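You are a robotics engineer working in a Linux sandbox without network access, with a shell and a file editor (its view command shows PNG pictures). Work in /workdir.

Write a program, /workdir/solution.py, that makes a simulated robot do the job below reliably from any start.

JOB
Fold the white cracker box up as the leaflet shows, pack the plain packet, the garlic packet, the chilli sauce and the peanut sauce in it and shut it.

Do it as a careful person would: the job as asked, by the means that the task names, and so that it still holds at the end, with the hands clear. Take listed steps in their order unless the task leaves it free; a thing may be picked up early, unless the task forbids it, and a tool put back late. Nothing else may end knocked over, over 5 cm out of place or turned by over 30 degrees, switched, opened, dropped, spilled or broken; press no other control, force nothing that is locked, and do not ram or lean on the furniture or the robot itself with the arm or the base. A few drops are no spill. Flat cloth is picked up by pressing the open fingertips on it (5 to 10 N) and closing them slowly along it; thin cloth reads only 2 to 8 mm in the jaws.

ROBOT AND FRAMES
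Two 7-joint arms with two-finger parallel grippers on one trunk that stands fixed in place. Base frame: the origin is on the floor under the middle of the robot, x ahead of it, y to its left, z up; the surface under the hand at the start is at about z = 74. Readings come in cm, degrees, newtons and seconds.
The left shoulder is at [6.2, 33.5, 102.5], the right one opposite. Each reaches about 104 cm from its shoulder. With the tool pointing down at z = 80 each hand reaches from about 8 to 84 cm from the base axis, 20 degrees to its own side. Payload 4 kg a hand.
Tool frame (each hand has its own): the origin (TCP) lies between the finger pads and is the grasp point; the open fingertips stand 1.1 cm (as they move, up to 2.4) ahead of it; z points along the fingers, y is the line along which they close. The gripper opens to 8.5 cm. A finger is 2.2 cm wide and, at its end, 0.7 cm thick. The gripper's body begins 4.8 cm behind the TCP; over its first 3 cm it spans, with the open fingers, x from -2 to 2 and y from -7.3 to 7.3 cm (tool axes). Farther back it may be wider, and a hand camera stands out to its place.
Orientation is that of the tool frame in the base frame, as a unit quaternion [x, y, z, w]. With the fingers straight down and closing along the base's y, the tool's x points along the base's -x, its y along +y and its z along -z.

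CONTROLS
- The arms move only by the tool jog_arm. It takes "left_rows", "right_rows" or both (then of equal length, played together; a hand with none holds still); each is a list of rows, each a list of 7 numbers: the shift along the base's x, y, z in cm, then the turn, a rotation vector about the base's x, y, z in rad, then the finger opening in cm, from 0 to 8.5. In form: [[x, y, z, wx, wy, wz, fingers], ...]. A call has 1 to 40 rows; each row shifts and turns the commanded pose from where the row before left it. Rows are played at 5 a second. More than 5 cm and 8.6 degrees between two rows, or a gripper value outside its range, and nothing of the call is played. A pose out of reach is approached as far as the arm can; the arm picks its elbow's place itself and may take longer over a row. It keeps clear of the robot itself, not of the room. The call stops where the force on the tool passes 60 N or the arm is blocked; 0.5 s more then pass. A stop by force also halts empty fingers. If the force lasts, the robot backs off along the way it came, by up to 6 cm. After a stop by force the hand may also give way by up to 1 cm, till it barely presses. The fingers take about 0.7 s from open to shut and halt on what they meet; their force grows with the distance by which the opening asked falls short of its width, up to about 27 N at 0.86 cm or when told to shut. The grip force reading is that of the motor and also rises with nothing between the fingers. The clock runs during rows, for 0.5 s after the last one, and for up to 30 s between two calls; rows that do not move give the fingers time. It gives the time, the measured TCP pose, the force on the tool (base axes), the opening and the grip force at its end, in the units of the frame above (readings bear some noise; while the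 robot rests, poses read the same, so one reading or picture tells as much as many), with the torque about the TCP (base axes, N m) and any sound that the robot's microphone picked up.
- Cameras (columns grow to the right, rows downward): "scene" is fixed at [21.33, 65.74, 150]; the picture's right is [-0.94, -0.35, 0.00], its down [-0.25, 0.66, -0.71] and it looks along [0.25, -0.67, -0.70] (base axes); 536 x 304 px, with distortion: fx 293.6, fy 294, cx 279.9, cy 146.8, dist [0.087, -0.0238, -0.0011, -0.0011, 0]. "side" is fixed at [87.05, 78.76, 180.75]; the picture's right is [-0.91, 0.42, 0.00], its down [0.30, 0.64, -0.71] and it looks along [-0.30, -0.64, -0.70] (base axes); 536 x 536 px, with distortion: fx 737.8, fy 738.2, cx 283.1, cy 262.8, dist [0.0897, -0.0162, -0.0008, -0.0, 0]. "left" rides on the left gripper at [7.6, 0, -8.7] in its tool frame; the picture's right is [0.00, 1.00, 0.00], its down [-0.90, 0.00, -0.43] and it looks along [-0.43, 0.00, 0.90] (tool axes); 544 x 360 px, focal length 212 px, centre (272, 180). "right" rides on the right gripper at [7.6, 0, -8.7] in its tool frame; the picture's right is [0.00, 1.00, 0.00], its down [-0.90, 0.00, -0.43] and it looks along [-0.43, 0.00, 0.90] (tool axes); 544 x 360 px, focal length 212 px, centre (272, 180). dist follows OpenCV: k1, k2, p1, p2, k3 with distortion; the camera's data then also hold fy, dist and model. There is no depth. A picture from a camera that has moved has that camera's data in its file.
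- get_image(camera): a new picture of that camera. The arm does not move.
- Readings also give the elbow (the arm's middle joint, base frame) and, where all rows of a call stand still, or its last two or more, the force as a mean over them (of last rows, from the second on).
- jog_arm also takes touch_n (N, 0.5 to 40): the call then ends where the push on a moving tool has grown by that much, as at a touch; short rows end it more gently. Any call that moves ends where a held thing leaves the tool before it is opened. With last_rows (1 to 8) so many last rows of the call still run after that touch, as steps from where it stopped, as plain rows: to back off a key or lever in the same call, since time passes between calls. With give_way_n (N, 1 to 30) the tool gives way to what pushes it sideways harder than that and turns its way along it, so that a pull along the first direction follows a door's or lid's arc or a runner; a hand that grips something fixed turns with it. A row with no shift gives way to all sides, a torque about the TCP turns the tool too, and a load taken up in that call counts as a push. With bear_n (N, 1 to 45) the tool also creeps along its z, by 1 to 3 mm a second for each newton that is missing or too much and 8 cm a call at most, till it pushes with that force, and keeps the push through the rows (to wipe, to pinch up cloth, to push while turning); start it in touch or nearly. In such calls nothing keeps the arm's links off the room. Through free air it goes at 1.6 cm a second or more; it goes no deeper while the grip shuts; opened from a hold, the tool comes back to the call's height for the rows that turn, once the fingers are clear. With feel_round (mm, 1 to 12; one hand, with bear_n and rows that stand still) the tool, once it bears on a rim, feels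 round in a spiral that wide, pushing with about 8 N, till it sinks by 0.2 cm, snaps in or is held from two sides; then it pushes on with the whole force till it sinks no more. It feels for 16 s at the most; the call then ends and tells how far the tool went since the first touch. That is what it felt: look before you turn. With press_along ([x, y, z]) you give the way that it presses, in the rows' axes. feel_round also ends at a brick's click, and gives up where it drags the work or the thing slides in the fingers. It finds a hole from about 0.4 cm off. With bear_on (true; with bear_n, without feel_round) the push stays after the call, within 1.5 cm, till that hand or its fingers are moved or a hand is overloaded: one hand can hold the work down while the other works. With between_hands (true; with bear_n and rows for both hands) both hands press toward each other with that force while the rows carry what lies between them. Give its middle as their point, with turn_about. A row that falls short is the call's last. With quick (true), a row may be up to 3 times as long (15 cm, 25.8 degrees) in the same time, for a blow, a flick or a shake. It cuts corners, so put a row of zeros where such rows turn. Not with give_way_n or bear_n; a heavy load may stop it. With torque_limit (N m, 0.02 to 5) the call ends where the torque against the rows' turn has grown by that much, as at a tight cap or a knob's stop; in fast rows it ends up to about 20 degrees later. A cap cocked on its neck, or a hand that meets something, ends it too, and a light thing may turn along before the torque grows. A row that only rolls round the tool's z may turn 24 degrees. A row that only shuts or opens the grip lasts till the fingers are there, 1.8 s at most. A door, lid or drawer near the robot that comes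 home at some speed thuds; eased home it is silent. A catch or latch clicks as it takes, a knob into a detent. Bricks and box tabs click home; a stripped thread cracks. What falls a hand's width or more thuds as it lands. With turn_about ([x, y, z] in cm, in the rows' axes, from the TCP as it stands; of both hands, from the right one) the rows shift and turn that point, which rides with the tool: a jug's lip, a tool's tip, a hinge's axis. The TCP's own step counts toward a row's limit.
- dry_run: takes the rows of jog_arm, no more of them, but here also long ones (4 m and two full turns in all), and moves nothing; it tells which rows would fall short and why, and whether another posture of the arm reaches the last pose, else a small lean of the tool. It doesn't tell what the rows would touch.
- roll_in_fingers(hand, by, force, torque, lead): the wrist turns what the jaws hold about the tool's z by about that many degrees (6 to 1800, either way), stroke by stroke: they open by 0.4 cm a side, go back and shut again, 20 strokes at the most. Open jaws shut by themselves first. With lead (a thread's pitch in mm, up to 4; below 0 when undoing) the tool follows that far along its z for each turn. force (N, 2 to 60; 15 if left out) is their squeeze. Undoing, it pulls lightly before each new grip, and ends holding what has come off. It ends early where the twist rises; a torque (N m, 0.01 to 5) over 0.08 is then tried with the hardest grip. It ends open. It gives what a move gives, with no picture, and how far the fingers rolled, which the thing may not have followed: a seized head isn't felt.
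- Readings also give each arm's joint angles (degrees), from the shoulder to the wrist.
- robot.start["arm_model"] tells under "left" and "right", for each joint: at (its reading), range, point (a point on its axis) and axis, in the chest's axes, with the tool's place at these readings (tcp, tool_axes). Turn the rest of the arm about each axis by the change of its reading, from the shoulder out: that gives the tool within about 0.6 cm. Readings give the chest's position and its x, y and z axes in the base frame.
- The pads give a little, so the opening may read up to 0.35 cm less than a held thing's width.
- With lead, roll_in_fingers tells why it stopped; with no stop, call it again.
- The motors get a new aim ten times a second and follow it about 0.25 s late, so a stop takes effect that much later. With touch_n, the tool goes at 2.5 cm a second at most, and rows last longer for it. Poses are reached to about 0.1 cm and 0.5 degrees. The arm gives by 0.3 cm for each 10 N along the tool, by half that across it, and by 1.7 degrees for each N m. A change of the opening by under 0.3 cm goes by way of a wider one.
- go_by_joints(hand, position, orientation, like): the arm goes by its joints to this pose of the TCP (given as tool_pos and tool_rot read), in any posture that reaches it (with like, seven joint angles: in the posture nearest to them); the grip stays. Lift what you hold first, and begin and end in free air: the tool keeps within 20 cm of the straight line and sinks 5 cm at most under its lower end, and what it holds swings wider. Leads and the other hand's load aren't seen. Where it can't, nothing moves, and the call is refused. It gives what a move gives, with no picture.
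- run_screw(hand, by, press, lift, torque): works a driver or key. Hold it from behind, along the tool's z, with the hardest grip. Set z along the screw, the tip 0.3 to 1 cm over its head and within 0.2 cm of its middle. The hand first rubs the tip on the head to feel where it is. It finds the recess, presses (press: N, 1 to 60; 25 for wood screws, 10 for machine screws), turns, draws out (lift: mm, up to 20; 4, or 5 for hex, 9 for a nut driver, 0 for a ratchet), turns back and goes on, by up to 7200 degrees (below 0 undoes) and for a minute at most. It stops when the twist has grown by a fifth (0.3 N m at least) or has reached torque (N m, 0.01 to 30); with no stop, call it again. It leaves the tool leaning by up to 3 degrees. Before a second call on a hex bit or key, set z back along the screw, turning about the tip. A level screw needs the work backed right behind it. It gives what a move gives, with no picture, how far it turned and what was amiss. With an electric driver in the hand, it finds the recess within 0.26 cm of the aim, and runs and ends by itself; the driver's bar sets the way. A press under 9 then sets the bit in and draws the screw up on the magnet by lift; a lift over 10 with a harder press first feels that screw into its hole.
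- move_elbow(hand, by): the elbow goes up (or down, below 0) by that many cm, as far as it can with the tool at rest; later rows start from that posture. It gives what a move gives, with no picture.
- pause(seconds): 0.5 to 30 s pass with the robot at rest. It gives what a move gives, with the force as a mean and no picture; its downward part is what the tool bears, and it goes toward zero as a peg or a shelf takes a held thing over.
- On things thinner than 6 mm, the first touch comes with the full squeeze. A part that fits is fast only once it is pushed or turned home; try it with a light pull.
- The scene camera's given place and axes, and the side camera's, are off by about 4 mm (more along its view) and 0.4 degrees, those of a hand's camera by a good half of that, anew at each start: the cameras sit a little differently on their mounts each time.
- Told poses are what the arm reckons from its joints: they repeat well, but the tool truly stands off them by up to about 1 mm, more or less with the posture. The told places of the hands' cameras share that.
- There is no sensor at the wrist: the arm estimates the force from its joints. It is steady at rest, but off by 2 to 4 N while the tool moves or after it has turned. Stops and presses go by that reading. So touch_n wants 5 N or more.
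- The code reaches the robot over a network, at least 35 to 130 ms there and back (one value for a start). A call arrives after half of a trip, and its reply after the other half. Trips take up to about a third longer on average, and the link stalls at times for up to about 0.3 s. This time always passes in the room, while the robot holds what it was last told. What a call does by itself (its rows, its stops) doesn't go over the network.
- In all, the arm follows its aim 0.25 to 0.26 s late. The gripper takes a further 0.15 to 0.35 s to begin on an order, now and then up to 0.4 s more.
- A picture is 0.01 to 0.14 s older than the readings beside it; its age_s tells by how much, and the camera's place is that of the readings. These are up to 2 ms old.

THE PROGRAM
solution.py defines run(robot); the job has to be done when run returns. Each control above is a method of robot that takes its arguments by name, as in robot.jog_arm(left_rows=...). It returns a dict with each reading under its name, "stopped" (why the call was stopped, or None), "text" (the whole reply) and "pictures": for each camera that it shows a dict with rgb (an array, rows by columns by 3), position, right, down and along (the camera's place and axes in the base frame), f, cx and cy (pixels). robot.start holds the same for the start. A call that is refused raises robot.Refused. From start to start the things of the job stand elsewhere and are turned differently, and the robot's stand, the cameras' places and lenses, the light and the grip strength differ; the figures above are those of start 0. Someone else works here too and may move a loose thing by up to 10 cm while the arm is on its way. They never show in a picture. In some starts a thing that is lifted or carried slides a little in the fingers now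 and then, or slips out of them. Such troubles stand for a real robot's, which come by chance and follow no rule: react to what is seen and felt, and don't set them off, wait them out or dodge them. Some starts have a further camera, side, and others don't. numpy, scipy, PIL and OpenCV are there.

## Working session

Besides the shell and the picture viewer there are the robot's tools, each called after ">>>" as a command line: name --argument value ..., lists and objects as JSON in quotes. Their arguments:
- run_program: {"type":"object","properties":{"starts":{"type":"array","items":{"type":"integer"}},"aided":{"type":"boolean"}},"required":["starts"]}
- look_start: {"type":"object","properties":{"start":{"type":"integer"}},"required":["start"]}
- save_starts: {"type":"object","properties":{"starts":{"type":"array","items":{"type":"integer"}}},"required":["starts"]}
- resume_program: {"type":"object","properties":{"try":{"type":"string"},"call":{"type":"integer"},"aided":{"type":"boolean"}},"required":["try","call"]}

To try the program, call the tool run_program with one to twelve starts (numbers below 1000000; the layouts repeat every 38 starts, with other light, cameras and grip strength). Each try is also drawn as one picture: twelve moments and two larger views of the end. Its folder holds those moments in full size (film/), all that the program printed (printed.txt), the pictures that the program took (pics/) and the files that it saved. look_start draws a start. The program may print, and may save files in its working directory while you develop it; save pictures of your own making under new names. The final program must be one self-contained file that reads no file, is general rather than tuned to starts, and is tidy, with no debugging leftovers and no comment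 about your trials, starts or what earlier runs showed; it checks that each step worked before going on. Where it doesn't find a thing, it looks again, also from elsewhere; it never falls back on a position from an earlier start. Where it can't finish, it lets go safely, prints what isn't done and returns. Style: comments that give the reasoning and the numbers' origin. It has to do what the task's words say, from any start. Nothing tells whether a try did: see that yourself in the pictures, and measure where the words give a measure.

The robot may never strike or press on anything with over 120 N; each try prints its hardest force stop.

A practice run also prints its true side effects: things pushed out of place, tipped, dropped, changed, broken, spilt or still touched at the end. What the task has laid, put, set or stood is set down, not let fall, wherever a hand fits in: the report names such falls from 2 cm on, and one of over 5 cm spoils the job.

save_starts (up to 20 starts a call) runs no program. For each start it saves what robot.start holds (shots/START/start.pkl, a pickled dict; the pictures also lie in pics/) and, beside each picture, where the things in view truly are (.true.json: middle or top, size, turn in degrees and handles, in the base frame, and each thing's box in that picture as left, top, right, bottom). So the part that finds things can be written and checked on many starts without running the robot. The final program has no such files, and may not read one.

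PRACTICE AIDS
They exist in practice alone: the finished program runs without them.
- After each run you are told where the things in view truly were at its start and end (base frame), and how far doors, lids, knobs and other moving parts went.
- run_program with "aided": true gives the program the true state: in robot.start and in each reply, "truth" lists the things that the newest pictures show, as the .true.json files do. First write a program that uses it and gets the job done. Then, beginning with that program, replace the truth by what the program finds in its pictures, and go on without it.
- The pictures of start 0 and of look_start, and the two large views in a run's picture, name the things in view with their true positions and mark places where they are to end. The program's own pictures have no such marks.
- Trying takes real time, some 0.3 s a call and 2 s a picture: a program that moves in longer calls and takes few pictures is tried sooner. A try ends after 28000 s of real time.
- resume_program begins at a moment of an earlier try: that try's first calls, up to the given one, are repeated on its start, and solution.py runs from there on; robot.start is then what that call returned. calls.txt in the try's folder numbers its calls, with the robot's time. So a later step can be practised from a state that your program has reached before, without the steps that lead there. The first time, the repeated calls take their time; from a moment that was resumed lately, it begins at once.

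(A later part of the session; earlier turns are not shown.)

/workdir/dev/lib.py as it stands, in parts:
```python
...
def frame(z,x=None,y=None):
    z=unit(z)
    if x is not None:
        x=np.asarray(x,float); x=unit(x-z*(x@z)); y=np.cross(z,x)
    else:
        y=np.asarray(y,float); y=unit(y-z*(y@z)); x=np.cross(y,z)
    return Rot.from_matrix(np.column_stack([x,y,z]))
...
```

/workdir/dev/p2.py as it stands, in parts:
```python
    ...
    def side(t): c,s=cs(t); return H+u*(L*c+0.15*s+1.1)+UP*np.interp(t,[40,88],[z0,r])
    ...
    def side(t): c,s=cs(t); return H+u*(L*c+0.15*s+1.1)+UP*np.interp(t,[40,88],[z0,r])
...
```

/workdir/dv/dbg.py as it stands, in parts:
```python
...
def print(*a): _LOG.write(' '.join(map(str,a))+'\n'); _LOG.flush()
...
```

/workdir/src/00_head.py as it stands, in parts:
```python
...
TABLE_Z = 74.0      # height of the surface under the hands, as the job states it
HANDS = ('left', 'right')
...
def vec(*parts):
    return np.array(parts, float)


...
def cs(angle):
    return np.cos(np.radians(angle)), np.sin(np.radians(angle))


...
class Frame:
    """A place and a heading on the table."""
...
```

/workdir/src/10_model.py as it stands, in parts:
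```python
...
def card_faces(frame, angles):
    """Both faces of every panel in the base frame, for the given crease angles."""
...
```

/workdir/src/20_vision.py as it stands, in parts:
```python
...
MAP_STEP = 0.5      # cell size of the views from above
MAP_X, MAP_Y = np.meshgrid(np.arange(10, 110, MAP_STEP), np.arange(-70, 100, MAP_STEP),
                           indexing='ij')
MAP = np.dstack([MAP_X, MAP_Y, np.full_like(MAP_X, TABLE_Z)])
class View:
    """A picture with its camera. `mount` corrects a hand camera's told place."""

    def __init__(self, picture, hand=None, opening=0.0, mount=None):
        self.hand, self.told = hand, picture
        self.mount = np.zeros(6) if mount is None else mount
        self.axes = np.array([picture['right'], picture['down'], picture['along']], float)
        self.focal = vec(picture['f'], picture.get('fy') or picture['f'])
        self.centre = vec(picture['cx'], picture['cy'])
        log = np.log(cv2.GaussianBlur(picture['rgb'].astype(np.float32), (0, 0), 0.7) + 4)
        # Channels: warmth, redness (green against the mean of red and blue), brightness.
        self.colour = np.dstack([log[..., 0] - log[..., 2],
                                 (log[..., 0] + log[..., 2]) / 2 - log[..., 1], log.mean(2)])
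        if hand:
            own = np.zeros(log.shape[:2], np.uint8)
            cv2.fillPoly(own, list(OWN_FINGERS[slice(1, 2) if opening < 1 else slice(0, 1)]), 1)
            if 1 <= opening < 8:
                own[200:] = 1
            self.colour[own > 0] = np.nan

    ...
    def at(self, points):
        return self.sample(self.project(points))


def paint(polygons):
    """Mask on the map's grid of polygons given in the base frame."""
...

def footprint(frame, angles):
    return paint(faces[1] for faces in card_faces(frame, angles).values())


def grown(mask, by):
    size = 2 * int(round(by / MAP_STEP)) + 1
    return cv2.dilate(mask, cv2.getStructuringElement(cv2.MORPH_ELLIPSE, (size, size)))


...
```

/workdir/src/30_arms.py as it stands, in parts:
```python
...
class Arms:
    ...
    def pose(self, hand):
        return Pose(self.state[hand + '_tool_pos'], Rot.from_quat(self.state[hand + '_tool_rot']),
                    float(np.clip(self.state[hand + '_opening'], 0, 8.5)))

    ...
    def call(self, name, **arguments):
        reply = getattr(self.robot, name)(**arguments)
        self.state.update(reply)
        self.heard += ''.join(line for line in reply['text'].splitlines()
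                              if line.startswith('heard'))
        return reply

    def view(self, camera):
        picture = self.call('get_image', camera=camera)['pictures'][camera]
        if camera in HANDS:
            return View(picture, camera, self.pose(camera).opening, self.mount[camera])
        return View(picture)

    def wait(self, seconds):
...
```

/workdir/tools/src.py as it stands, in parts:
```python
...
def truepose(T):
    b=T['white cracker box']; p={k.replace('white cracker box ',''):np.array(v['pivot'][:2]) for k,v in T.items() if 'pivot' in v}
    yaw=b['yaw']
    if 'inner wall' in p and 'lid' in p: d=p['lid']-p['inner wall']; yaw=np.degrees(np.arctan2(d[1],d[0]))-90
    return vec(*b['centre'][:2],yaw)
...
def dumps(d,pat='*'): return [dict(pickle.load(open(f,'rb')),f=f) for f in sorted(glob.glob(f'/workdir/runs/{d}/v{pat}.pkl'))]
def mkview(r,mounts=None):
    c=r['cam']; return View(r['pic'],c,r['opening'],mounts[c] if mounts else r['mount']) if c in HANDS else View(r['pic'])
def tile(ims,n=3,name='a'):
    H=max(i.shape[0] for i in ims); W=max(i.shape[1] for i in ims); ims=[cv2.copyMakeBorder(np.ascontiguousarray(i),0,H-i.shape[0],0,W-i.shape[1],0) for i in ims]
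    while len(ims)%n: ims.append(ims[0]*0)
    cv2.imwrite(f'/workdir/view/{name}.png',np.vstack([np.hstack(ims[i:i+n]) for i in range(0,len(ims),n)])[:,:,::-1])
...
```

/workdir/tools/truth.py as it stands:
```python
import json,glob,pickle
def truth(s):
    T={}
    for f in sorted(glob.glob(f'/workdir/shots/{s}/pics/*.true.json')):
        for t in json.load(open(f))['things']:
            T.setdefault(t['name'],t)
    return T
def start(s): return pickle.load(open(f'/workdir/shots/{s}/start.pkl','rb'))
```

View /workdir/view/a.png

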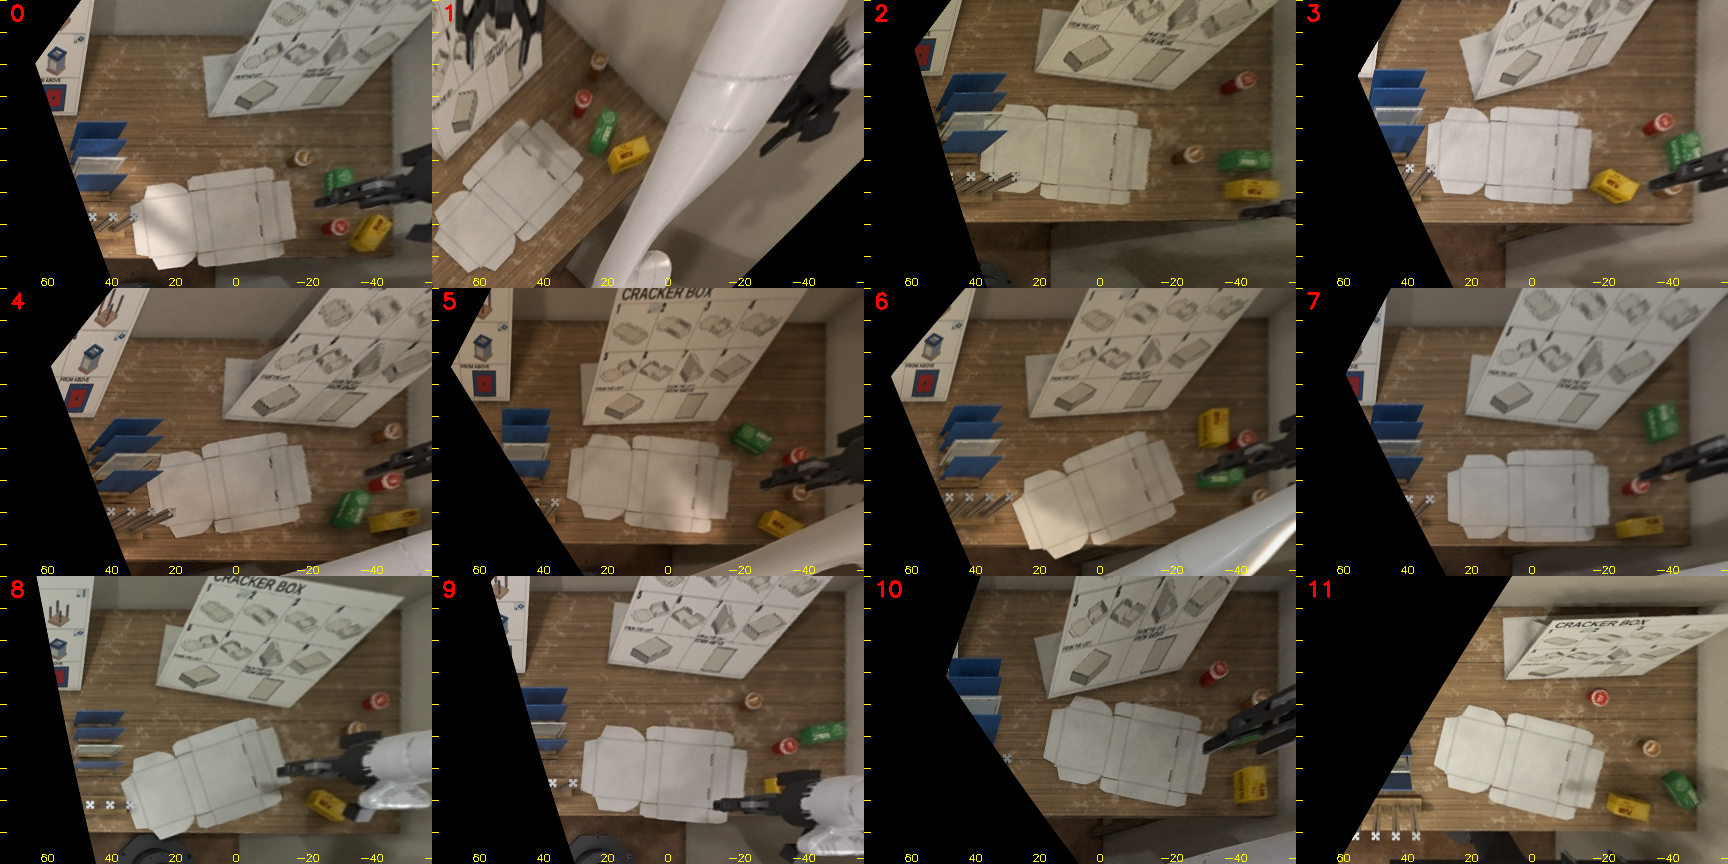

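```bash
cd /workdir && cat > tools/t4.py <<'E'
from src import *
def wood_ref(v,frame):
    ins=footprint(frame,{}); ring=(grown(ins,4)-grown(ins,1.5))>0
    c=v.at(MAP)[ring]; c=c[np.isfinite(c[:,0])]
    return np.median(c,0) if len(c)>50 else None
ims=[]
for d in ('041_start0','041_start12','041_start21','041_start33'):
    R=dumps(d); f=Frame(*truepose(truth(int(d.split('start')[1]))))
    for r in R:
        v=mkview(r); ref=wood_ref(v,f); c=v.at(MAP)-ref
        im=np.dstack([128+c[...,1]*1000,128+c[...,0]*200,128+c[...,2]*60]); im=np.clip(np.nan_to_num(im),0,255).astype(np.uint8)
        ims.append(im[::-1,::-1][:, 50:])
        print(d,r['cam'],ref)
tile(ims,6)
E
python3 tools/t4.py
```

```text
041_start0 left [ 0.62 -0.04  4.54]
041_start0 left [ 0.63 -0.03  4.61]
041_start0 scene [ 0.59 -0.04  4.32]
041_start0 right [ 0.62 -0.03  4.55]
041_start0 right [ 0.64 -0.03  4.36]
041_start0 right [ 0.61 -0.03  4.37]
041_start12 left [ 0.61 -0.06  4.75]
041_start12 left [ 0.6  -0.06  4.65]
041_start12 scene [ 0.65 -0.05  4.55]
041_start12 right [ 0.64 -0.08  4.63]
041_start12 right [ 0.65 -0.08  4.52]
041_start12 right [ 0.67 -0.08  4.37]
041_start21 left [ 0.56 -0.05  4.46]
041_start21 left [ 0.55 -0.05  4.52]
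041_start21 scene [ 0.59 -0.06  4.51]
041_start21 right [ 0.53 -0.05  4.67]
041_start21 right [ 0.53 -0.05  4.6 ]
041_start21 right [ 0.54 -0.05  4.63]
041_start33 left [ 0.6  -0.06  4.57]
041_start33 left [ 0.56 -0.06  4.62]
041_start33 scene [ 0.7  -0.06  4.34]
041_start33 right [ 0.63 -0.05  4.55]
041_start33 right [ 0.61 -0.05  4.55]
041_start33 right [ 0.65 -0.05  4.44]
```

View /workdir/view/a.png

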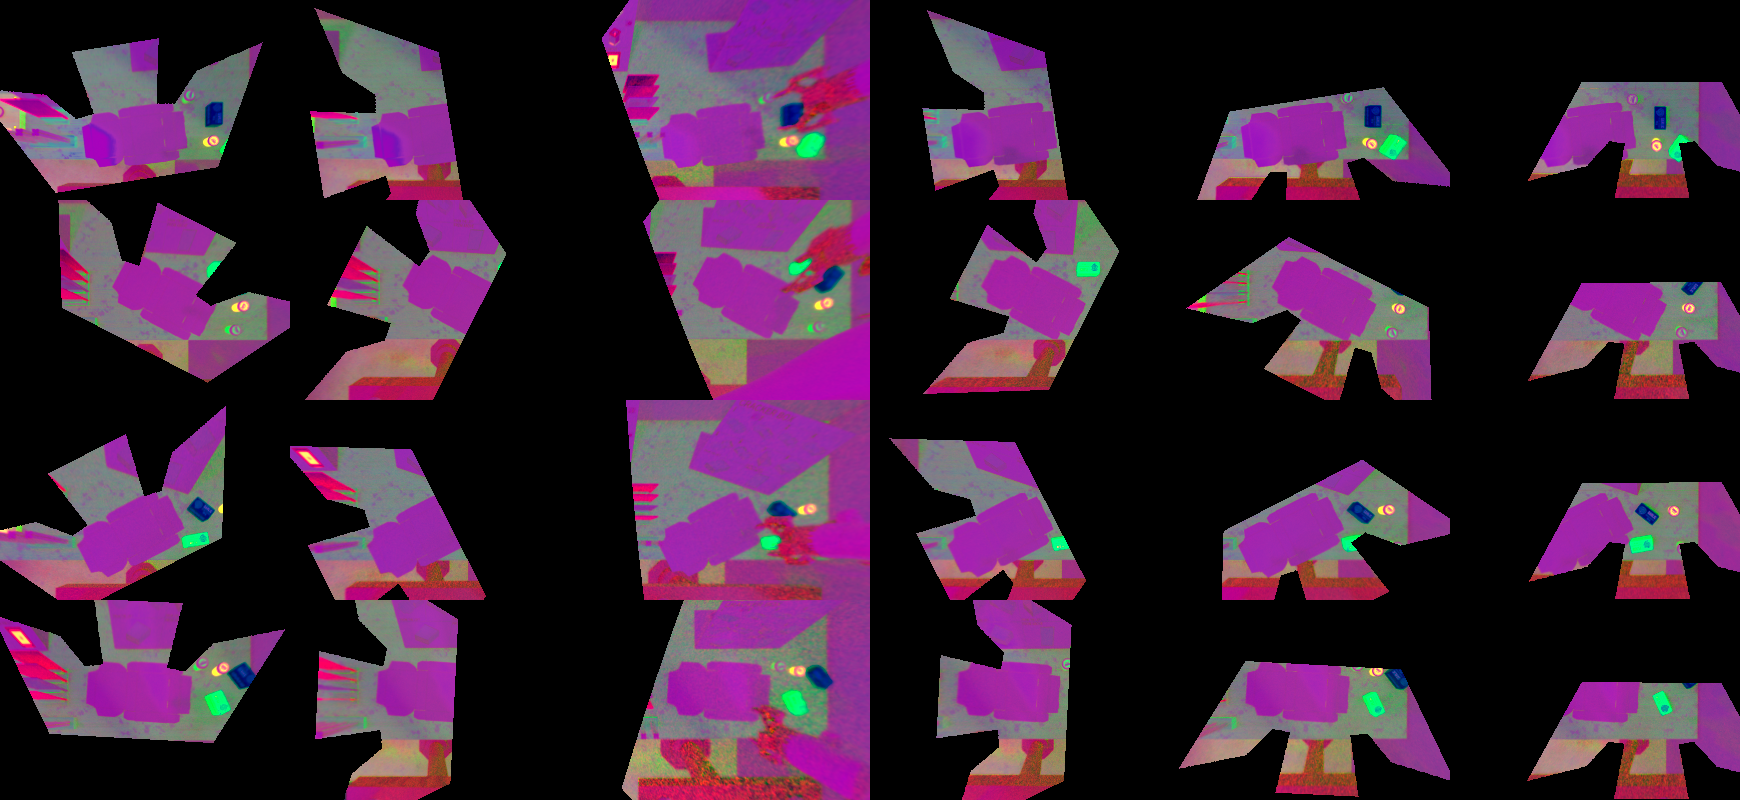

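```bash
cd /workdir && python3 - <<'E'
import sys; sys.path.insert(0,'tools')
from truth import *
print(sorted(set(truth(s)['white cracker box']['centre'][2] for s in range(40))))
T=truth(0); print([k for k in T]); print(T['plain packet']); print(T['chilli sauce']); print(T['white cracker box'])
E
cat runs/039_start0/printed.txt | head -20; grep -n "def run" -A28 runs/033_start0/solution.py | tail -32; grep -n "def run" -A22 runs/037_start0/solution.py | tail -24;  grep -n "def run" -A22 runs/036_start0/solution.py | tail -24; grep -n "def run" -A22 runs/032_start0/solution.py | tail -24; grep -n "def run" -A22 runs/031_start0/solution.py | tail -24
```

```text
[74.1]
['white cracker box', 'plain packet', 'white cracker box inside', 'garlic packet', 'chilli sauce', 'peanut sauce', 'white cracker box left side', 'white cracker box back wall', 'white cracker box left back ear', 'white cracker box front wall', 'white cracker box left front ear', 'white cracker box wall top', 'white cracker box right side', 'white cracker box lid', 'white cracker box right back ear', 'white cracker box left lid wing']
{'name': 'plain packet', 'centre': [37.1, -39.3, 75.7], 'size': [10.0, 5.0, 3.4], 'yaw': -35.0, 'tilt': 0, 'foot_top_z': [74.0, 77.4], 'box': [0, 89, 44, 160]}
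{'name': 'chilli sauce', 'centre': [38.8, -28.4, 75.7], 'size': [4.8, 4.8, 3.4], 'yaw': 44.0, 'tilt': 0, 'foot_top_z': [74.0, 77.4], 'box': [59, 122, 102, 153]}
{'name': 'white cracker box', 'centre': [42.6, 1.0, 74.1], 'size': [19.3, 16.3, 0.3], 'yaw': 7.0, 'tilt': 0, 'foot_top_z': [74.0, 74.3], 'box': [200, 93, 306, 205]}
323:def run(robot):
324-    b=mkbot(robot); b.pic('side'); b.boxframe(); h='right'; b.log('start')
325-    R=frame(DOWN,x=EX)
326-    b.go(right=[b.P([0,-7.8,7],R,3),b.P([0,-7.8,2],R,3)])
327-    b.shift(h,[0,0,0],g=0,still=3); b.shift(h,[4,-9,0.1]); b.shift(h,[0,0,0],g=3,still=3); b.shift(h,[0,0,7]); b.log('moved','side'); b.boxframe()
328-    RR=frame([0,0.55,-1],x=[0,-1,0]); R=frame(DOWN,x=-EX)
329-    for sx in (1,-1):
330-        u=EX*sx
331-        hold(b,'right',(0,15),RR,u); b.log('hold')
332-        edge_lift(b,'left',A(9.19*sx,19,0),u,4.1,R)
333-        overfold(b,'left',A(9.19*sx,24.5,0),u,4.1,R,165,12,r=3.2)
334-        free(b,'right',UP*2); b.boxframe()
335-    b.log('wings','side')
336-    hold(b,'right',(0,14.5),RR,EY); b.log('hold')
337-    R=frame(DOWN,x=-EY)
338-    edge_lift(b,'left',A(0,28.23,0),EY,4.07,R,F=23)
339-    overfold(b,'left',A(0,28.23,0),EY,4.07,R,170,14,r=3.2)
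340-    free(b,'right',UP*2); b.log('flap','side')
403:def run(robot):
404-    b=mkbot(robot); b.pic('side'); b.boxframe(); b.log('start')
405-    tuck(b)
383:def run(robot):
384-    b=mkbot(robot); b.pic('side'); b.boxframe(); b.log('start')
385-    R=frame(DOWN,x=-EY); H=A(0,28.23,0); u=EY; L=4.07; r=3.2; h='left'
386-    def side(t): c,s=cs(t); return H+u*(L*c+0.15*s+1.1)+UP*np.interp(t,[40,88],[0.6,r])
387-    first=side(0)+u*0.3; p=b.tip(h)
388-    b.go(left=[b.P(A(first[0],first[1],p[2]),R),b.P(first,R)]+[b.P(side(t),R) for t in np.arange(25,91,9)]+[b.P(corner(H,u,t,r),R) for t in np.linspace(100,146,6)])
389-    b.take(b.r.pause(seconds=6)); b.log('over'); b.shift(h,[0,1,2]); b.shift(h,[0,2,3]); b.log('off')
390-    free(b,'right',UP*7); b.boxframe(); wallhold(b,3); raise_lid(b); b.boxframe(); shut(b)
323:def run(robot):
324-    b=mkbot(robot); b.pic('side'); b.boxframe(); h='right'; b.log('start')
325-    R=frame(DOWN,x=EX)
326-    b.go(right=[b.P([0,-7.7,7],R),b.P([0,-7.7,5.8],R)],still=2)
327-    press(b,h,30,DOWN,still=10); b.log('seat'); free(b,h,UP*4); b.log('seated')
328-    free(b,'left',UP*3)
329-    RR=frame([0,0.55,-1],x=[0,-1,0]); R=frame(DOWN,x=-EX)
330-    b.go(left=hop(b,'left',b.P([8,24,10],R),z=10)); b.log('left away','side')
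331-    for sx in (1,-1):
332-        u=EX*sx
333-        hold(b,'right',(0,16),RR,u); b.log('hold')
334-        edge_lift(b,'left',A(9.19*sx,19.5,0),u,4.1,R)
335-        overfold(b,'left',A(9.19*sx,24.5,0),u,4.1,R,165,12,r=3.2)
336-        free(b,'right',UP*2); b.boxframe()
337-    b.log('wings','side')
338-    hold(b,'right',(0,14.5),RR,EY); b.log('hold')
339-    R=frame(DOWN,x=-EY)
340-    edge_lift(b,'left',A(0,28.23,0),EY,4.07,R,F=23)
341-    overfold(b,'left',A(0,28.23,0),EY,4.07,R,170,14,r=3.2)
342-    free(b,'right',UP*2); b.log('flap','side')
323:def run(robot):
324-    b=mkbot(robot); b.pic('side'); b.boxframe(); h='right'; b.log('start')
325-    def pose(y,z,lean,g,back=0.0):
326-        c,s=cs(lean); R=frame([0,s,-c],x=EX)
327-        return b.P(A(0,y,z),R,g,A(0,-(g/2+back),0))
328-    def snd(r): return [l for l in r['text'].split('\n') if 'click' in l or 'sound' in l or 'hear' in l]
329-    b.go(**{h:[pose(-5.0,1.8,0,3.3),pose(-5.0,0.6,0,3.3)]},still=1); b.log('deep')
330-    r=b.go(**{h:[pose(-6.2,0.55,0,2.1)]},still=2); b.log(f'pinch grip {b.st["right_grip_force"]}')
331-    r=b.go(**{h:[pose(-7.7,0.5,0,0)]},still=5); b.log(f'pinch grip {b.st["right_grip_force"]} {snd(r)}')
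332-    for i in range(3):
333-        if b.st['right_opening']<1.2: break
334-        r=b.shift(h,[0,-0.15,0.2],still=2); b.log(f'lift grip {b.st["right_grip_force"]} {snd(r)}')
335-    b.pic(h)
336-    r=b.shift(h,[0,0,0],g=3,still=3); b.log(f'open {snd(r)}')
337-    b.shift(h,[0,0,7]); b.log('up','side'); b.pic(h)
```

```bash
cd /workdir && python3 - <<'E'
s=open('src/20_vision.py').read()
s=s.replace('''    def __init__(self, picture, hand=None, opening=0.0, mount=None):
        self.hand, self.told = hand, picture
''','''    def __init__(self, camera, picture, opening=0.0, mount=None):
        self.camera, self.told = camera, picture
        self.hand = hand = camera if camera in HANDS else None
''')
s=s.replace('''def footprint(frame, angles):
    return paint(faces[1] for faces in card_faces(frame, angles).values())
''','''def footprint(frame, angles):
    return paint(faces[1] for faces in card_faces(frame, angles).values())


def behind(eye, points, height=TABLE_Z):
    """Where the rays from the eye through the points meet a level plane."""
    return eye + (points - eye) * ((height - eye[2]) / (points - eye)[..., 2])[..., None]
''')
open('src/20_vision.py','w').write(s)
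s=open('src/30_arms.py').read()
s=s.replace('''        picture = self.call('get_image', camera=camera)['pictures'][camera]
        if camera in HANDS:
            return View(picture, camera, self.pose(camera).opening, self.mount[camera])
        return View(picture)
''','''        return self.as_view(camera, self.call('get_image', camera=camera)['pictures'][camera])

    def as_view(self, camera, picture):
        if camera in HANDS:
            return View(camera, picture, self.pose(camera).opening, self.mount[camera])
        return View(camera, picture)
''')
open('src/30_arms.py','w').write(s)
s=open('tools/src.py').read()
s=s.replace("return View(r['pic'],c,r['opening'],mounts[c] if mounts else r['mount']) if c in HANDS else View(r['pic'])","return View(c,r['pic'],r['opening'],mounts[c] if mounts else r['mount']) if c in HANDS else View(c,r['pic'])")
open('tools/src.py','w').write(s)
E
cat > src/24_table.py <<'E'


class Table:
    """What the views have shown of the table: free wood, its near edge and its right end."""

    def __init__(self):
        self.colour = {}    # camera: the wood's colour, taken from a ring round the blank
        self.wood = np.full(MAP_X.shape, np.nan)
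        self.edge = self.end = None     # each (inward normal, offset)

    def add(self, view, frame, angles):
        seen, card = view.at(MAP), footprint(frame, angles)
        known = np.isfinite(seen[..., 0])
        ring = seen[(grown(card, 5) > grown(card, 1.5)) & known]
        if len(ring) > (400 if view.camera in self.colour else 100):
            self.colour[view.camera] = np.median(ring, 0)
        if view.camera in self.colour:
            off = cv2.blur(np.nan_to_num(seen - self.colour[view.camera]), (3, 3))
            # The floor is as warm as the table but about 0.07 redder; shadows are warmer.
            wood = (np.abs(off - (0.1, 0, -0.2)) < (0.3, 0.033, 0.8)).all(2)
            self.wood = np.fmax(self.wood, np.where(grown(1 - known.astype(np.uint8), 0.5),
                                                    np.nan, wood))
        self.wood[card > 0] = np.where(self.wood[card > 0] == 1, 1, np.nan)

    def _border(self, middle, headings, near, far, where):
        """The line with most wood on its inner side and least on its outer side."""
        where = where & np.isfinite(self.wood)
        cells, votes = MAP[where][:, :2] - middle, self.wood[where] - 0.5
        kernel, best = np.r_[-np.ones(8), np.ones(8)], (None, 0.0)
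        for heading in headings:
            normal = vec(*cs(heading))
            bins = np.arange(-far - 4, -near + 4.1, MAP_STEP)
            score = np.correlate(np.histogram(cells @ normal, bins, weights=votes)[0], kernel)
            if score.max() > best[1]:
                best = (normal, bins[score.argmax() + 8] + middle @ normal), score.max()
        return best[0] if best[1] > 60 else None

    def find_borders(self, frame):
        middle = frame.origin[:2]
        close = np.linalg.norm(MAP[..., :2] - middle, axis=2) < 50
        self.edge = self._border(middle, frame.yaw + np.arange(-45, 46), 6, 40, close)
        if self.edge:
            inward = MAP[..., :2] @ self.edge[0] - self.edge[1]
            heading = np.degrees(np.arctan2(self.edge[0][1], self.edge[0][0]))
            self.end = self._border(middle, [heading + 90], 25, 70, (inward > 0) & (inward < 50))
E
cat > tools/t5.py <<'E'
from src import *
ims=[]
for n in range(40):
    S=start(n); f=Frame(*truepose(truth(n))); t=Table()
    for c in ('scene','left','right'): t.add(View(c,S['pictures'][c],8.5),f,{})
    t.find_borders(f)
    im=np.dstack([np.nan_to_num(t.wood,nan=.4)*255]*3).astype(np.uint8)
    for l,col in((t.edge,(255,0,0)),(t.end,(0,200,0))):
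        if l: im[np.abs(MAP[...,:2]@l[0]-l[1])<.3]=col
    ims.append(im[::-1,::-1][:,60:])
    print(n,t.edge and (round(np.degrees(np.arctan2(*t.edge[0][::-1])),1),round(t.edge[1],1)),t.end and round(t.end[1],1),end=' | ')
tile(ims,7)
E
python3 tools/t5.py | sed 's/np.float64//g'
```

```text
0 ((-1.0), (21.1)) -48.8 | 1 ((45.0), (43.4)) -50.2 | 2 ((5.6), (31.3)) -55.0 | 3 ((0.3), (38.6)) -49.9 | 4 ((-6.0), (22.7)) -48.6 | 5 ((-4.0), (24.0)) -45.4 | 6 ((12.2), (22.5)) -59.1 | 7 ((-7.4), (25.3)) -42.2 | 8 ((1.0), (28.8)) -51.5 | 9 ((4.0), (31.3)) -59.3 | 10 ((-1.0), (34.0)) -53.0 | 11 ((0.1), (29.8)) -50.7 | 12 ((-12.8), (32.0)) -45.4 | 13 ((0.2), (33.7)) -54.3 | 14 ((2.5), (37.0)) -54.6 | 15 ((7.0), (28.2)) -61.7 | 16 ((-17.0), (34.3)) -28.6 | 17 ((12.0), (29.6)) -63.4 | 18 ((11.0), (21.3)) -60.8 | 19 ((17.0), (23.7)) -70.6 | 20 ((-12.7), (26.9)) -40.2 | 21 ((0.2), (29.3)) -49.9 | 22 ((23.9), (21.1)) -71.6 | 23 ((0.3), (19.7)) -49.3 | 24 ((0.0), (29.2)) -49.5 | 25 ((-5.8), (34.8)) -44.1 | 26 ((-8.0), (29.0)) -45.9 | 27 ((1.9), (28.0)) -51.3 | 28 ((0.4), (29.2)) -49.8 | 29 ((2.1), (29.4)) -51.9 | 30 ((-1.0), (19.2)) -49.1 | 31 ((-2.0), (25.0)) -48.1 | 32 ((-6.2), (26.0)) -43.8 | 33 ((0.1), (39.1)) -49.8 | 34 ((-4.7), (30.1)) -36.4 | 35 ((-0.4), (28.1)) -49.2 | 36 ((19.0), (22.6)) -78.6 | 37 ((4.6), (26.3)) -53.2 | 38 ((-7.0), (24.2)) -41.8 | 39 ((45.0), (43.4)) -49.2 | 
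```

View /workdir/view/a.png

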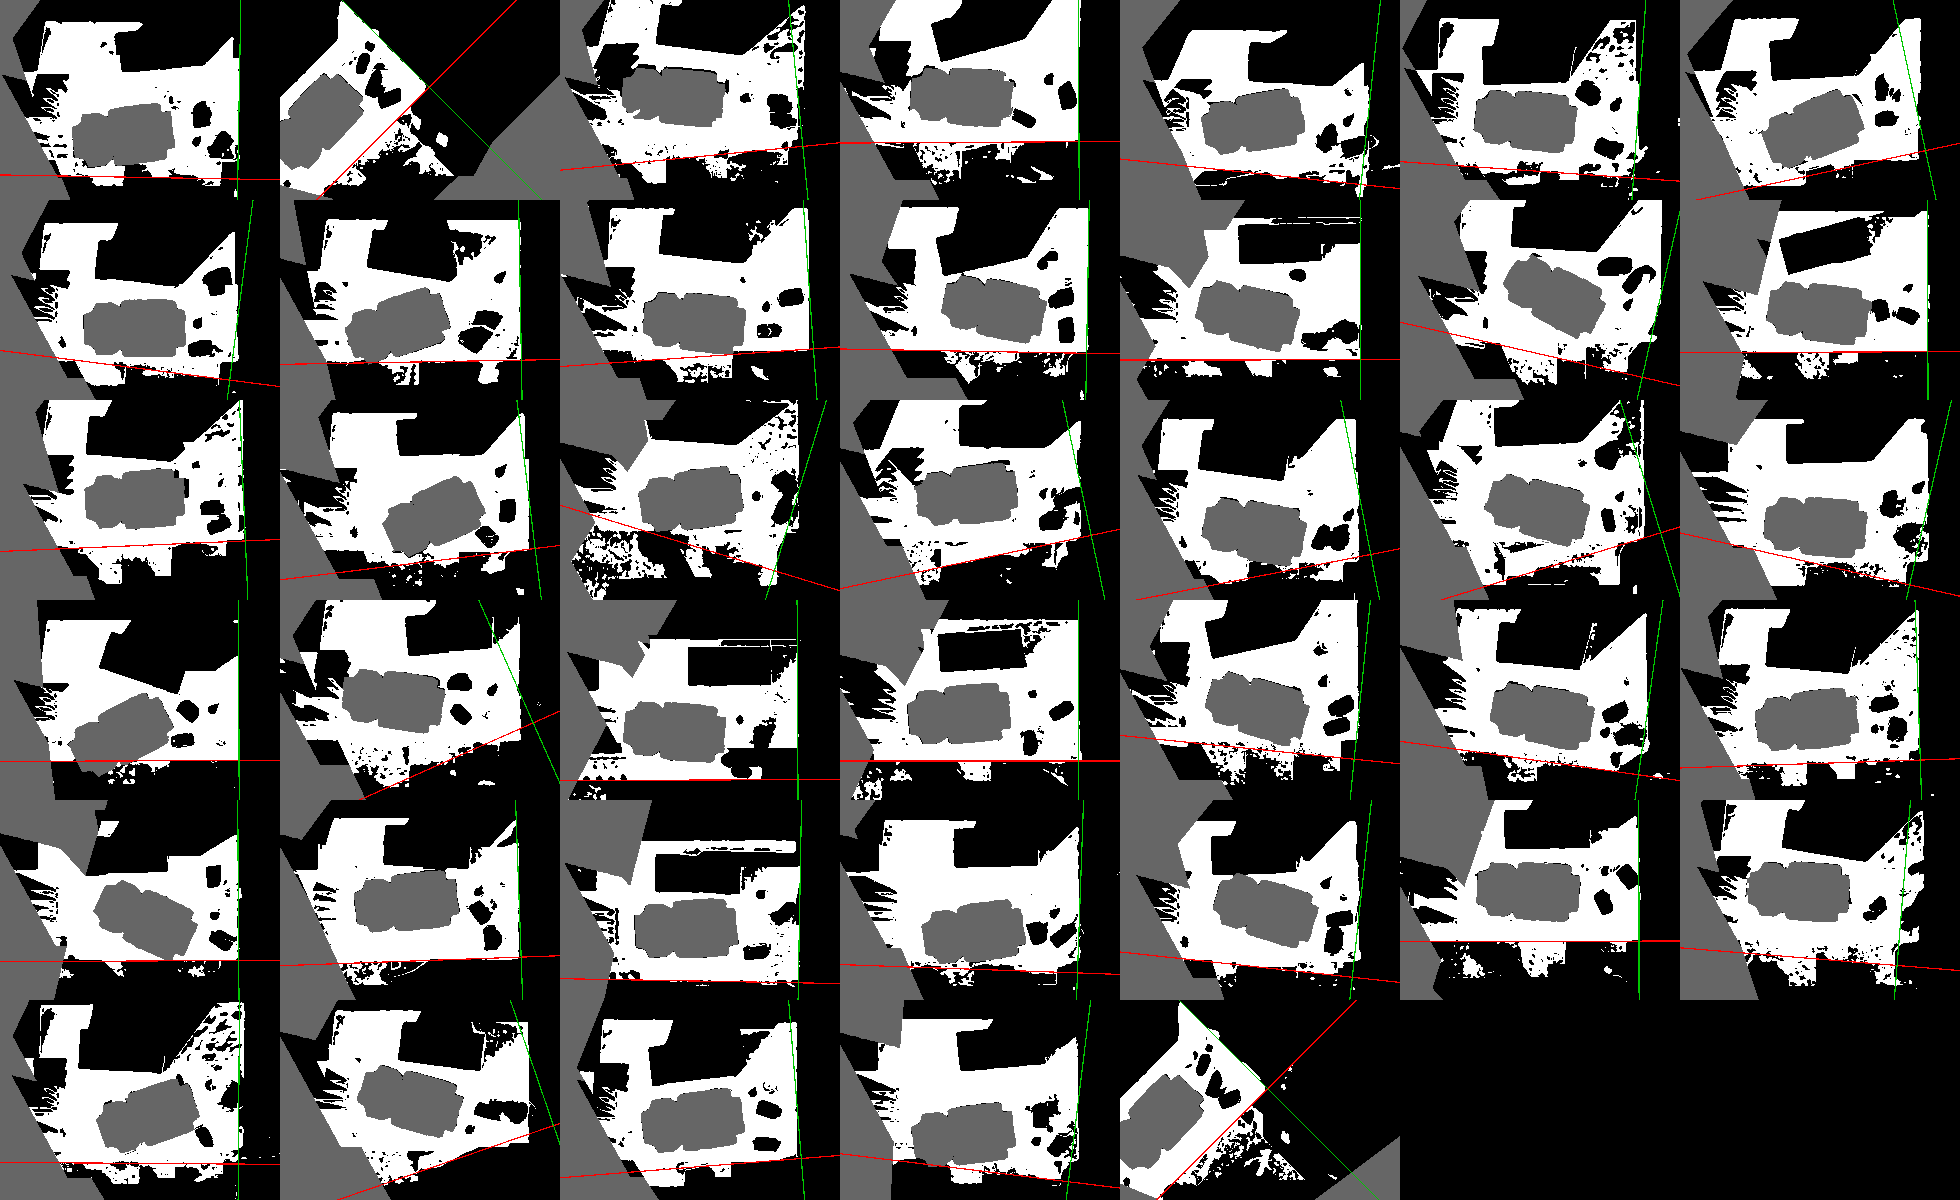

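```bash
cd /workdir && cat > src/24_table.py <<'E'


class Table:
    """What the views have shown of the table: free wood, its near edge and its right end."""

    def __init__(self):
        self.colour = {}    # camera: the wood's colour, taken from a ring round the blank
        self.free = np.zeros(MAP_X.shape, bool)
        self.likeness = []
        self.edge = self.end = None     # each (inward normal, offset)

    def add(self, view, frame, angles):
        seen, card = view.at(MAP), footprint(frame, angles)
        known = np.isfinite(seen[..., 0])
        ring = seen[(grown(card, 5) > grown(card, 1.5)) & known]
        if len(ring) > (400 if view.camera in self.colour else 100):
            self.colour[view.camera] = np.median(ring, 0)
        self.free |= grown(card, 1) > 0
        if view.camera in self.colour:
            off = cv2.blur(np.nan_to_num(seen - self.colour[view.camera]), (3, 3))
            known = (grown(1 - known.astype(np.uint8), 0.5) | grown(card, 1)) == 0
            # Shadows are warmer and darker. The floor is as warm as the table, but redder.
            self.free |= known & (np.abs(off - (0.1, 0, -0.2)) < (0.3, 0.04, 0.9)).all(2)
            likeness = np.exp(-((off / (0.25, 0.04, 0.8)) ** 2).sum(2))
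            self.likeness.append(np.where(known, likeness, np.nan))

    def find_borders(self, frame):
        """The two square lines at which the views agree best that the wood ends."""
        slopes = np.nansum([np.gradient(v) for v in self.likeness], axis=0)
        cells = MAP[..., :2] - frame.origin[:2]
        close = np.linalg.norm(cells, axis=2) < 70
        cells, slopes = cells[close], slopes[:, close].T

        def border(normal, near, far, weight=1.0):
            bins = np.arange(-far, -near, MAP_STEP)
            rise = np.histogram(cells @ normal, bins, weights=slopes @ normal * weight)[0]
            rise = np.convolve(rise, (1, 2, 3, 3, 3, 2, 1), 'same') / 3
            return rise.max(), bins[rise.argmax()] + MAP_STEP / 2
        best = 0
        for heading in frame.yaw + np.arange(-40, 41):
            inward, leftward = vec(*cs(heading)), vec(*cs(heading + 90))
            first, edge = border(inward, 6, 32)
            second, end = border(leftward, 25, 65, cells @ inward > edge)
            if first + second > best:
                best, middle = first + second, frame.origin[:2]
                self.edge = inward, edge + middle @ inward
                self.end = leftward, end + middle @ leftward
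                self.sure = first, second
E
cat > tools/t5.py <<'E'
from src import *
for n in range(40):
    S=start(n); f=Frame(*truepose(truth(n))); t=Table()
    for c in ('scene','left','right'): t.add(View(c,S['pictures'][c],8.5),f,{})
    t.find_borders(f)
    print('%d: %.0f %.1f %.1f (%.0f %.0f)'%(n,np.degrees(np.arctan2(*t.edge[0][::-1])),t.edge[1],t.end[1],*t.sure),end=' | ')
E
time python3 tools/t5.py
```

```text
0: 0 28.9 -49.2 (70 77) | 1: 45 44.7 -49.9 (206 70) | 2: -0 40.2 -32.9 (237 52) | 3: 0 39.4 -50.2 (288 123) | 4: -0 24.9 -53.0 (239 38) | 5: -1 29.3 -47.7 (196 72) | 6: 0 29.3 -49.6 (128 114) | 7: -0 28.9 -48.1 (167 121) | 8: 0 29.5 -50.3 (157 102) | 9: 0 34.5 -54.2 (102 118) | 10: 0 34.5 -54.1 (272 127) | 11: 0 30.0 -49.4 (251 85) | 12: -1 39.4 -59.6 (218 69) | 13: 0 34.4 -54.6 (292 154) | 14: 0 39.4 -49.7 (251 71) | 15: 0 34.5 -53.4 (184 109) | 16: 0 44.5 -36.2 (124 49) | 17: 0 40.2 -50.6 (271 48) | 18: 0 29.6 -49.4 (136 132) | 19: 0 39.4 -31.5 (158 38) | 20: 0 29.1 -54.9 (117 81) | 21: 0 29.6 -49.6 (187 105) | 22: -0 39.6 -49.5 (219 139) | 23: -1 19.9 -48.3 (126 86) | 24: 0 29.5 -49.8 (236 129) | 25: 0 39.2 -49.9 (169 129) | 26: 0 34.6 -53.8 (185 90) | 27: -0 34.4 -49.8 (119 126) | 28: -1 29.6 -48.2 (169 79) | 29: 0 30.1 -49.6 (142 122) | 30: 0 19.5 -49.6 (180 61) | 31: 2 28.0 -52.0 (69 95) | 32: -0 29.6 -48.7 (232 117) | 33: 0 39.8 -49.6 (224 111) | 34: -1 39.3 -39.6 (185 46) | 35: 1 34.6 -49.9 (92 55) | 36: 0 34.5 -54.3 (70 111) | 37: -0 29.6 -48.6 (179 148) | 38: 0 29.4 -49.2 (69 101) | 39: 45 44.2 -49.4 (208 65) | 
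real	0m9.687s
user	0m9.503s
sys	0m0.172s
```

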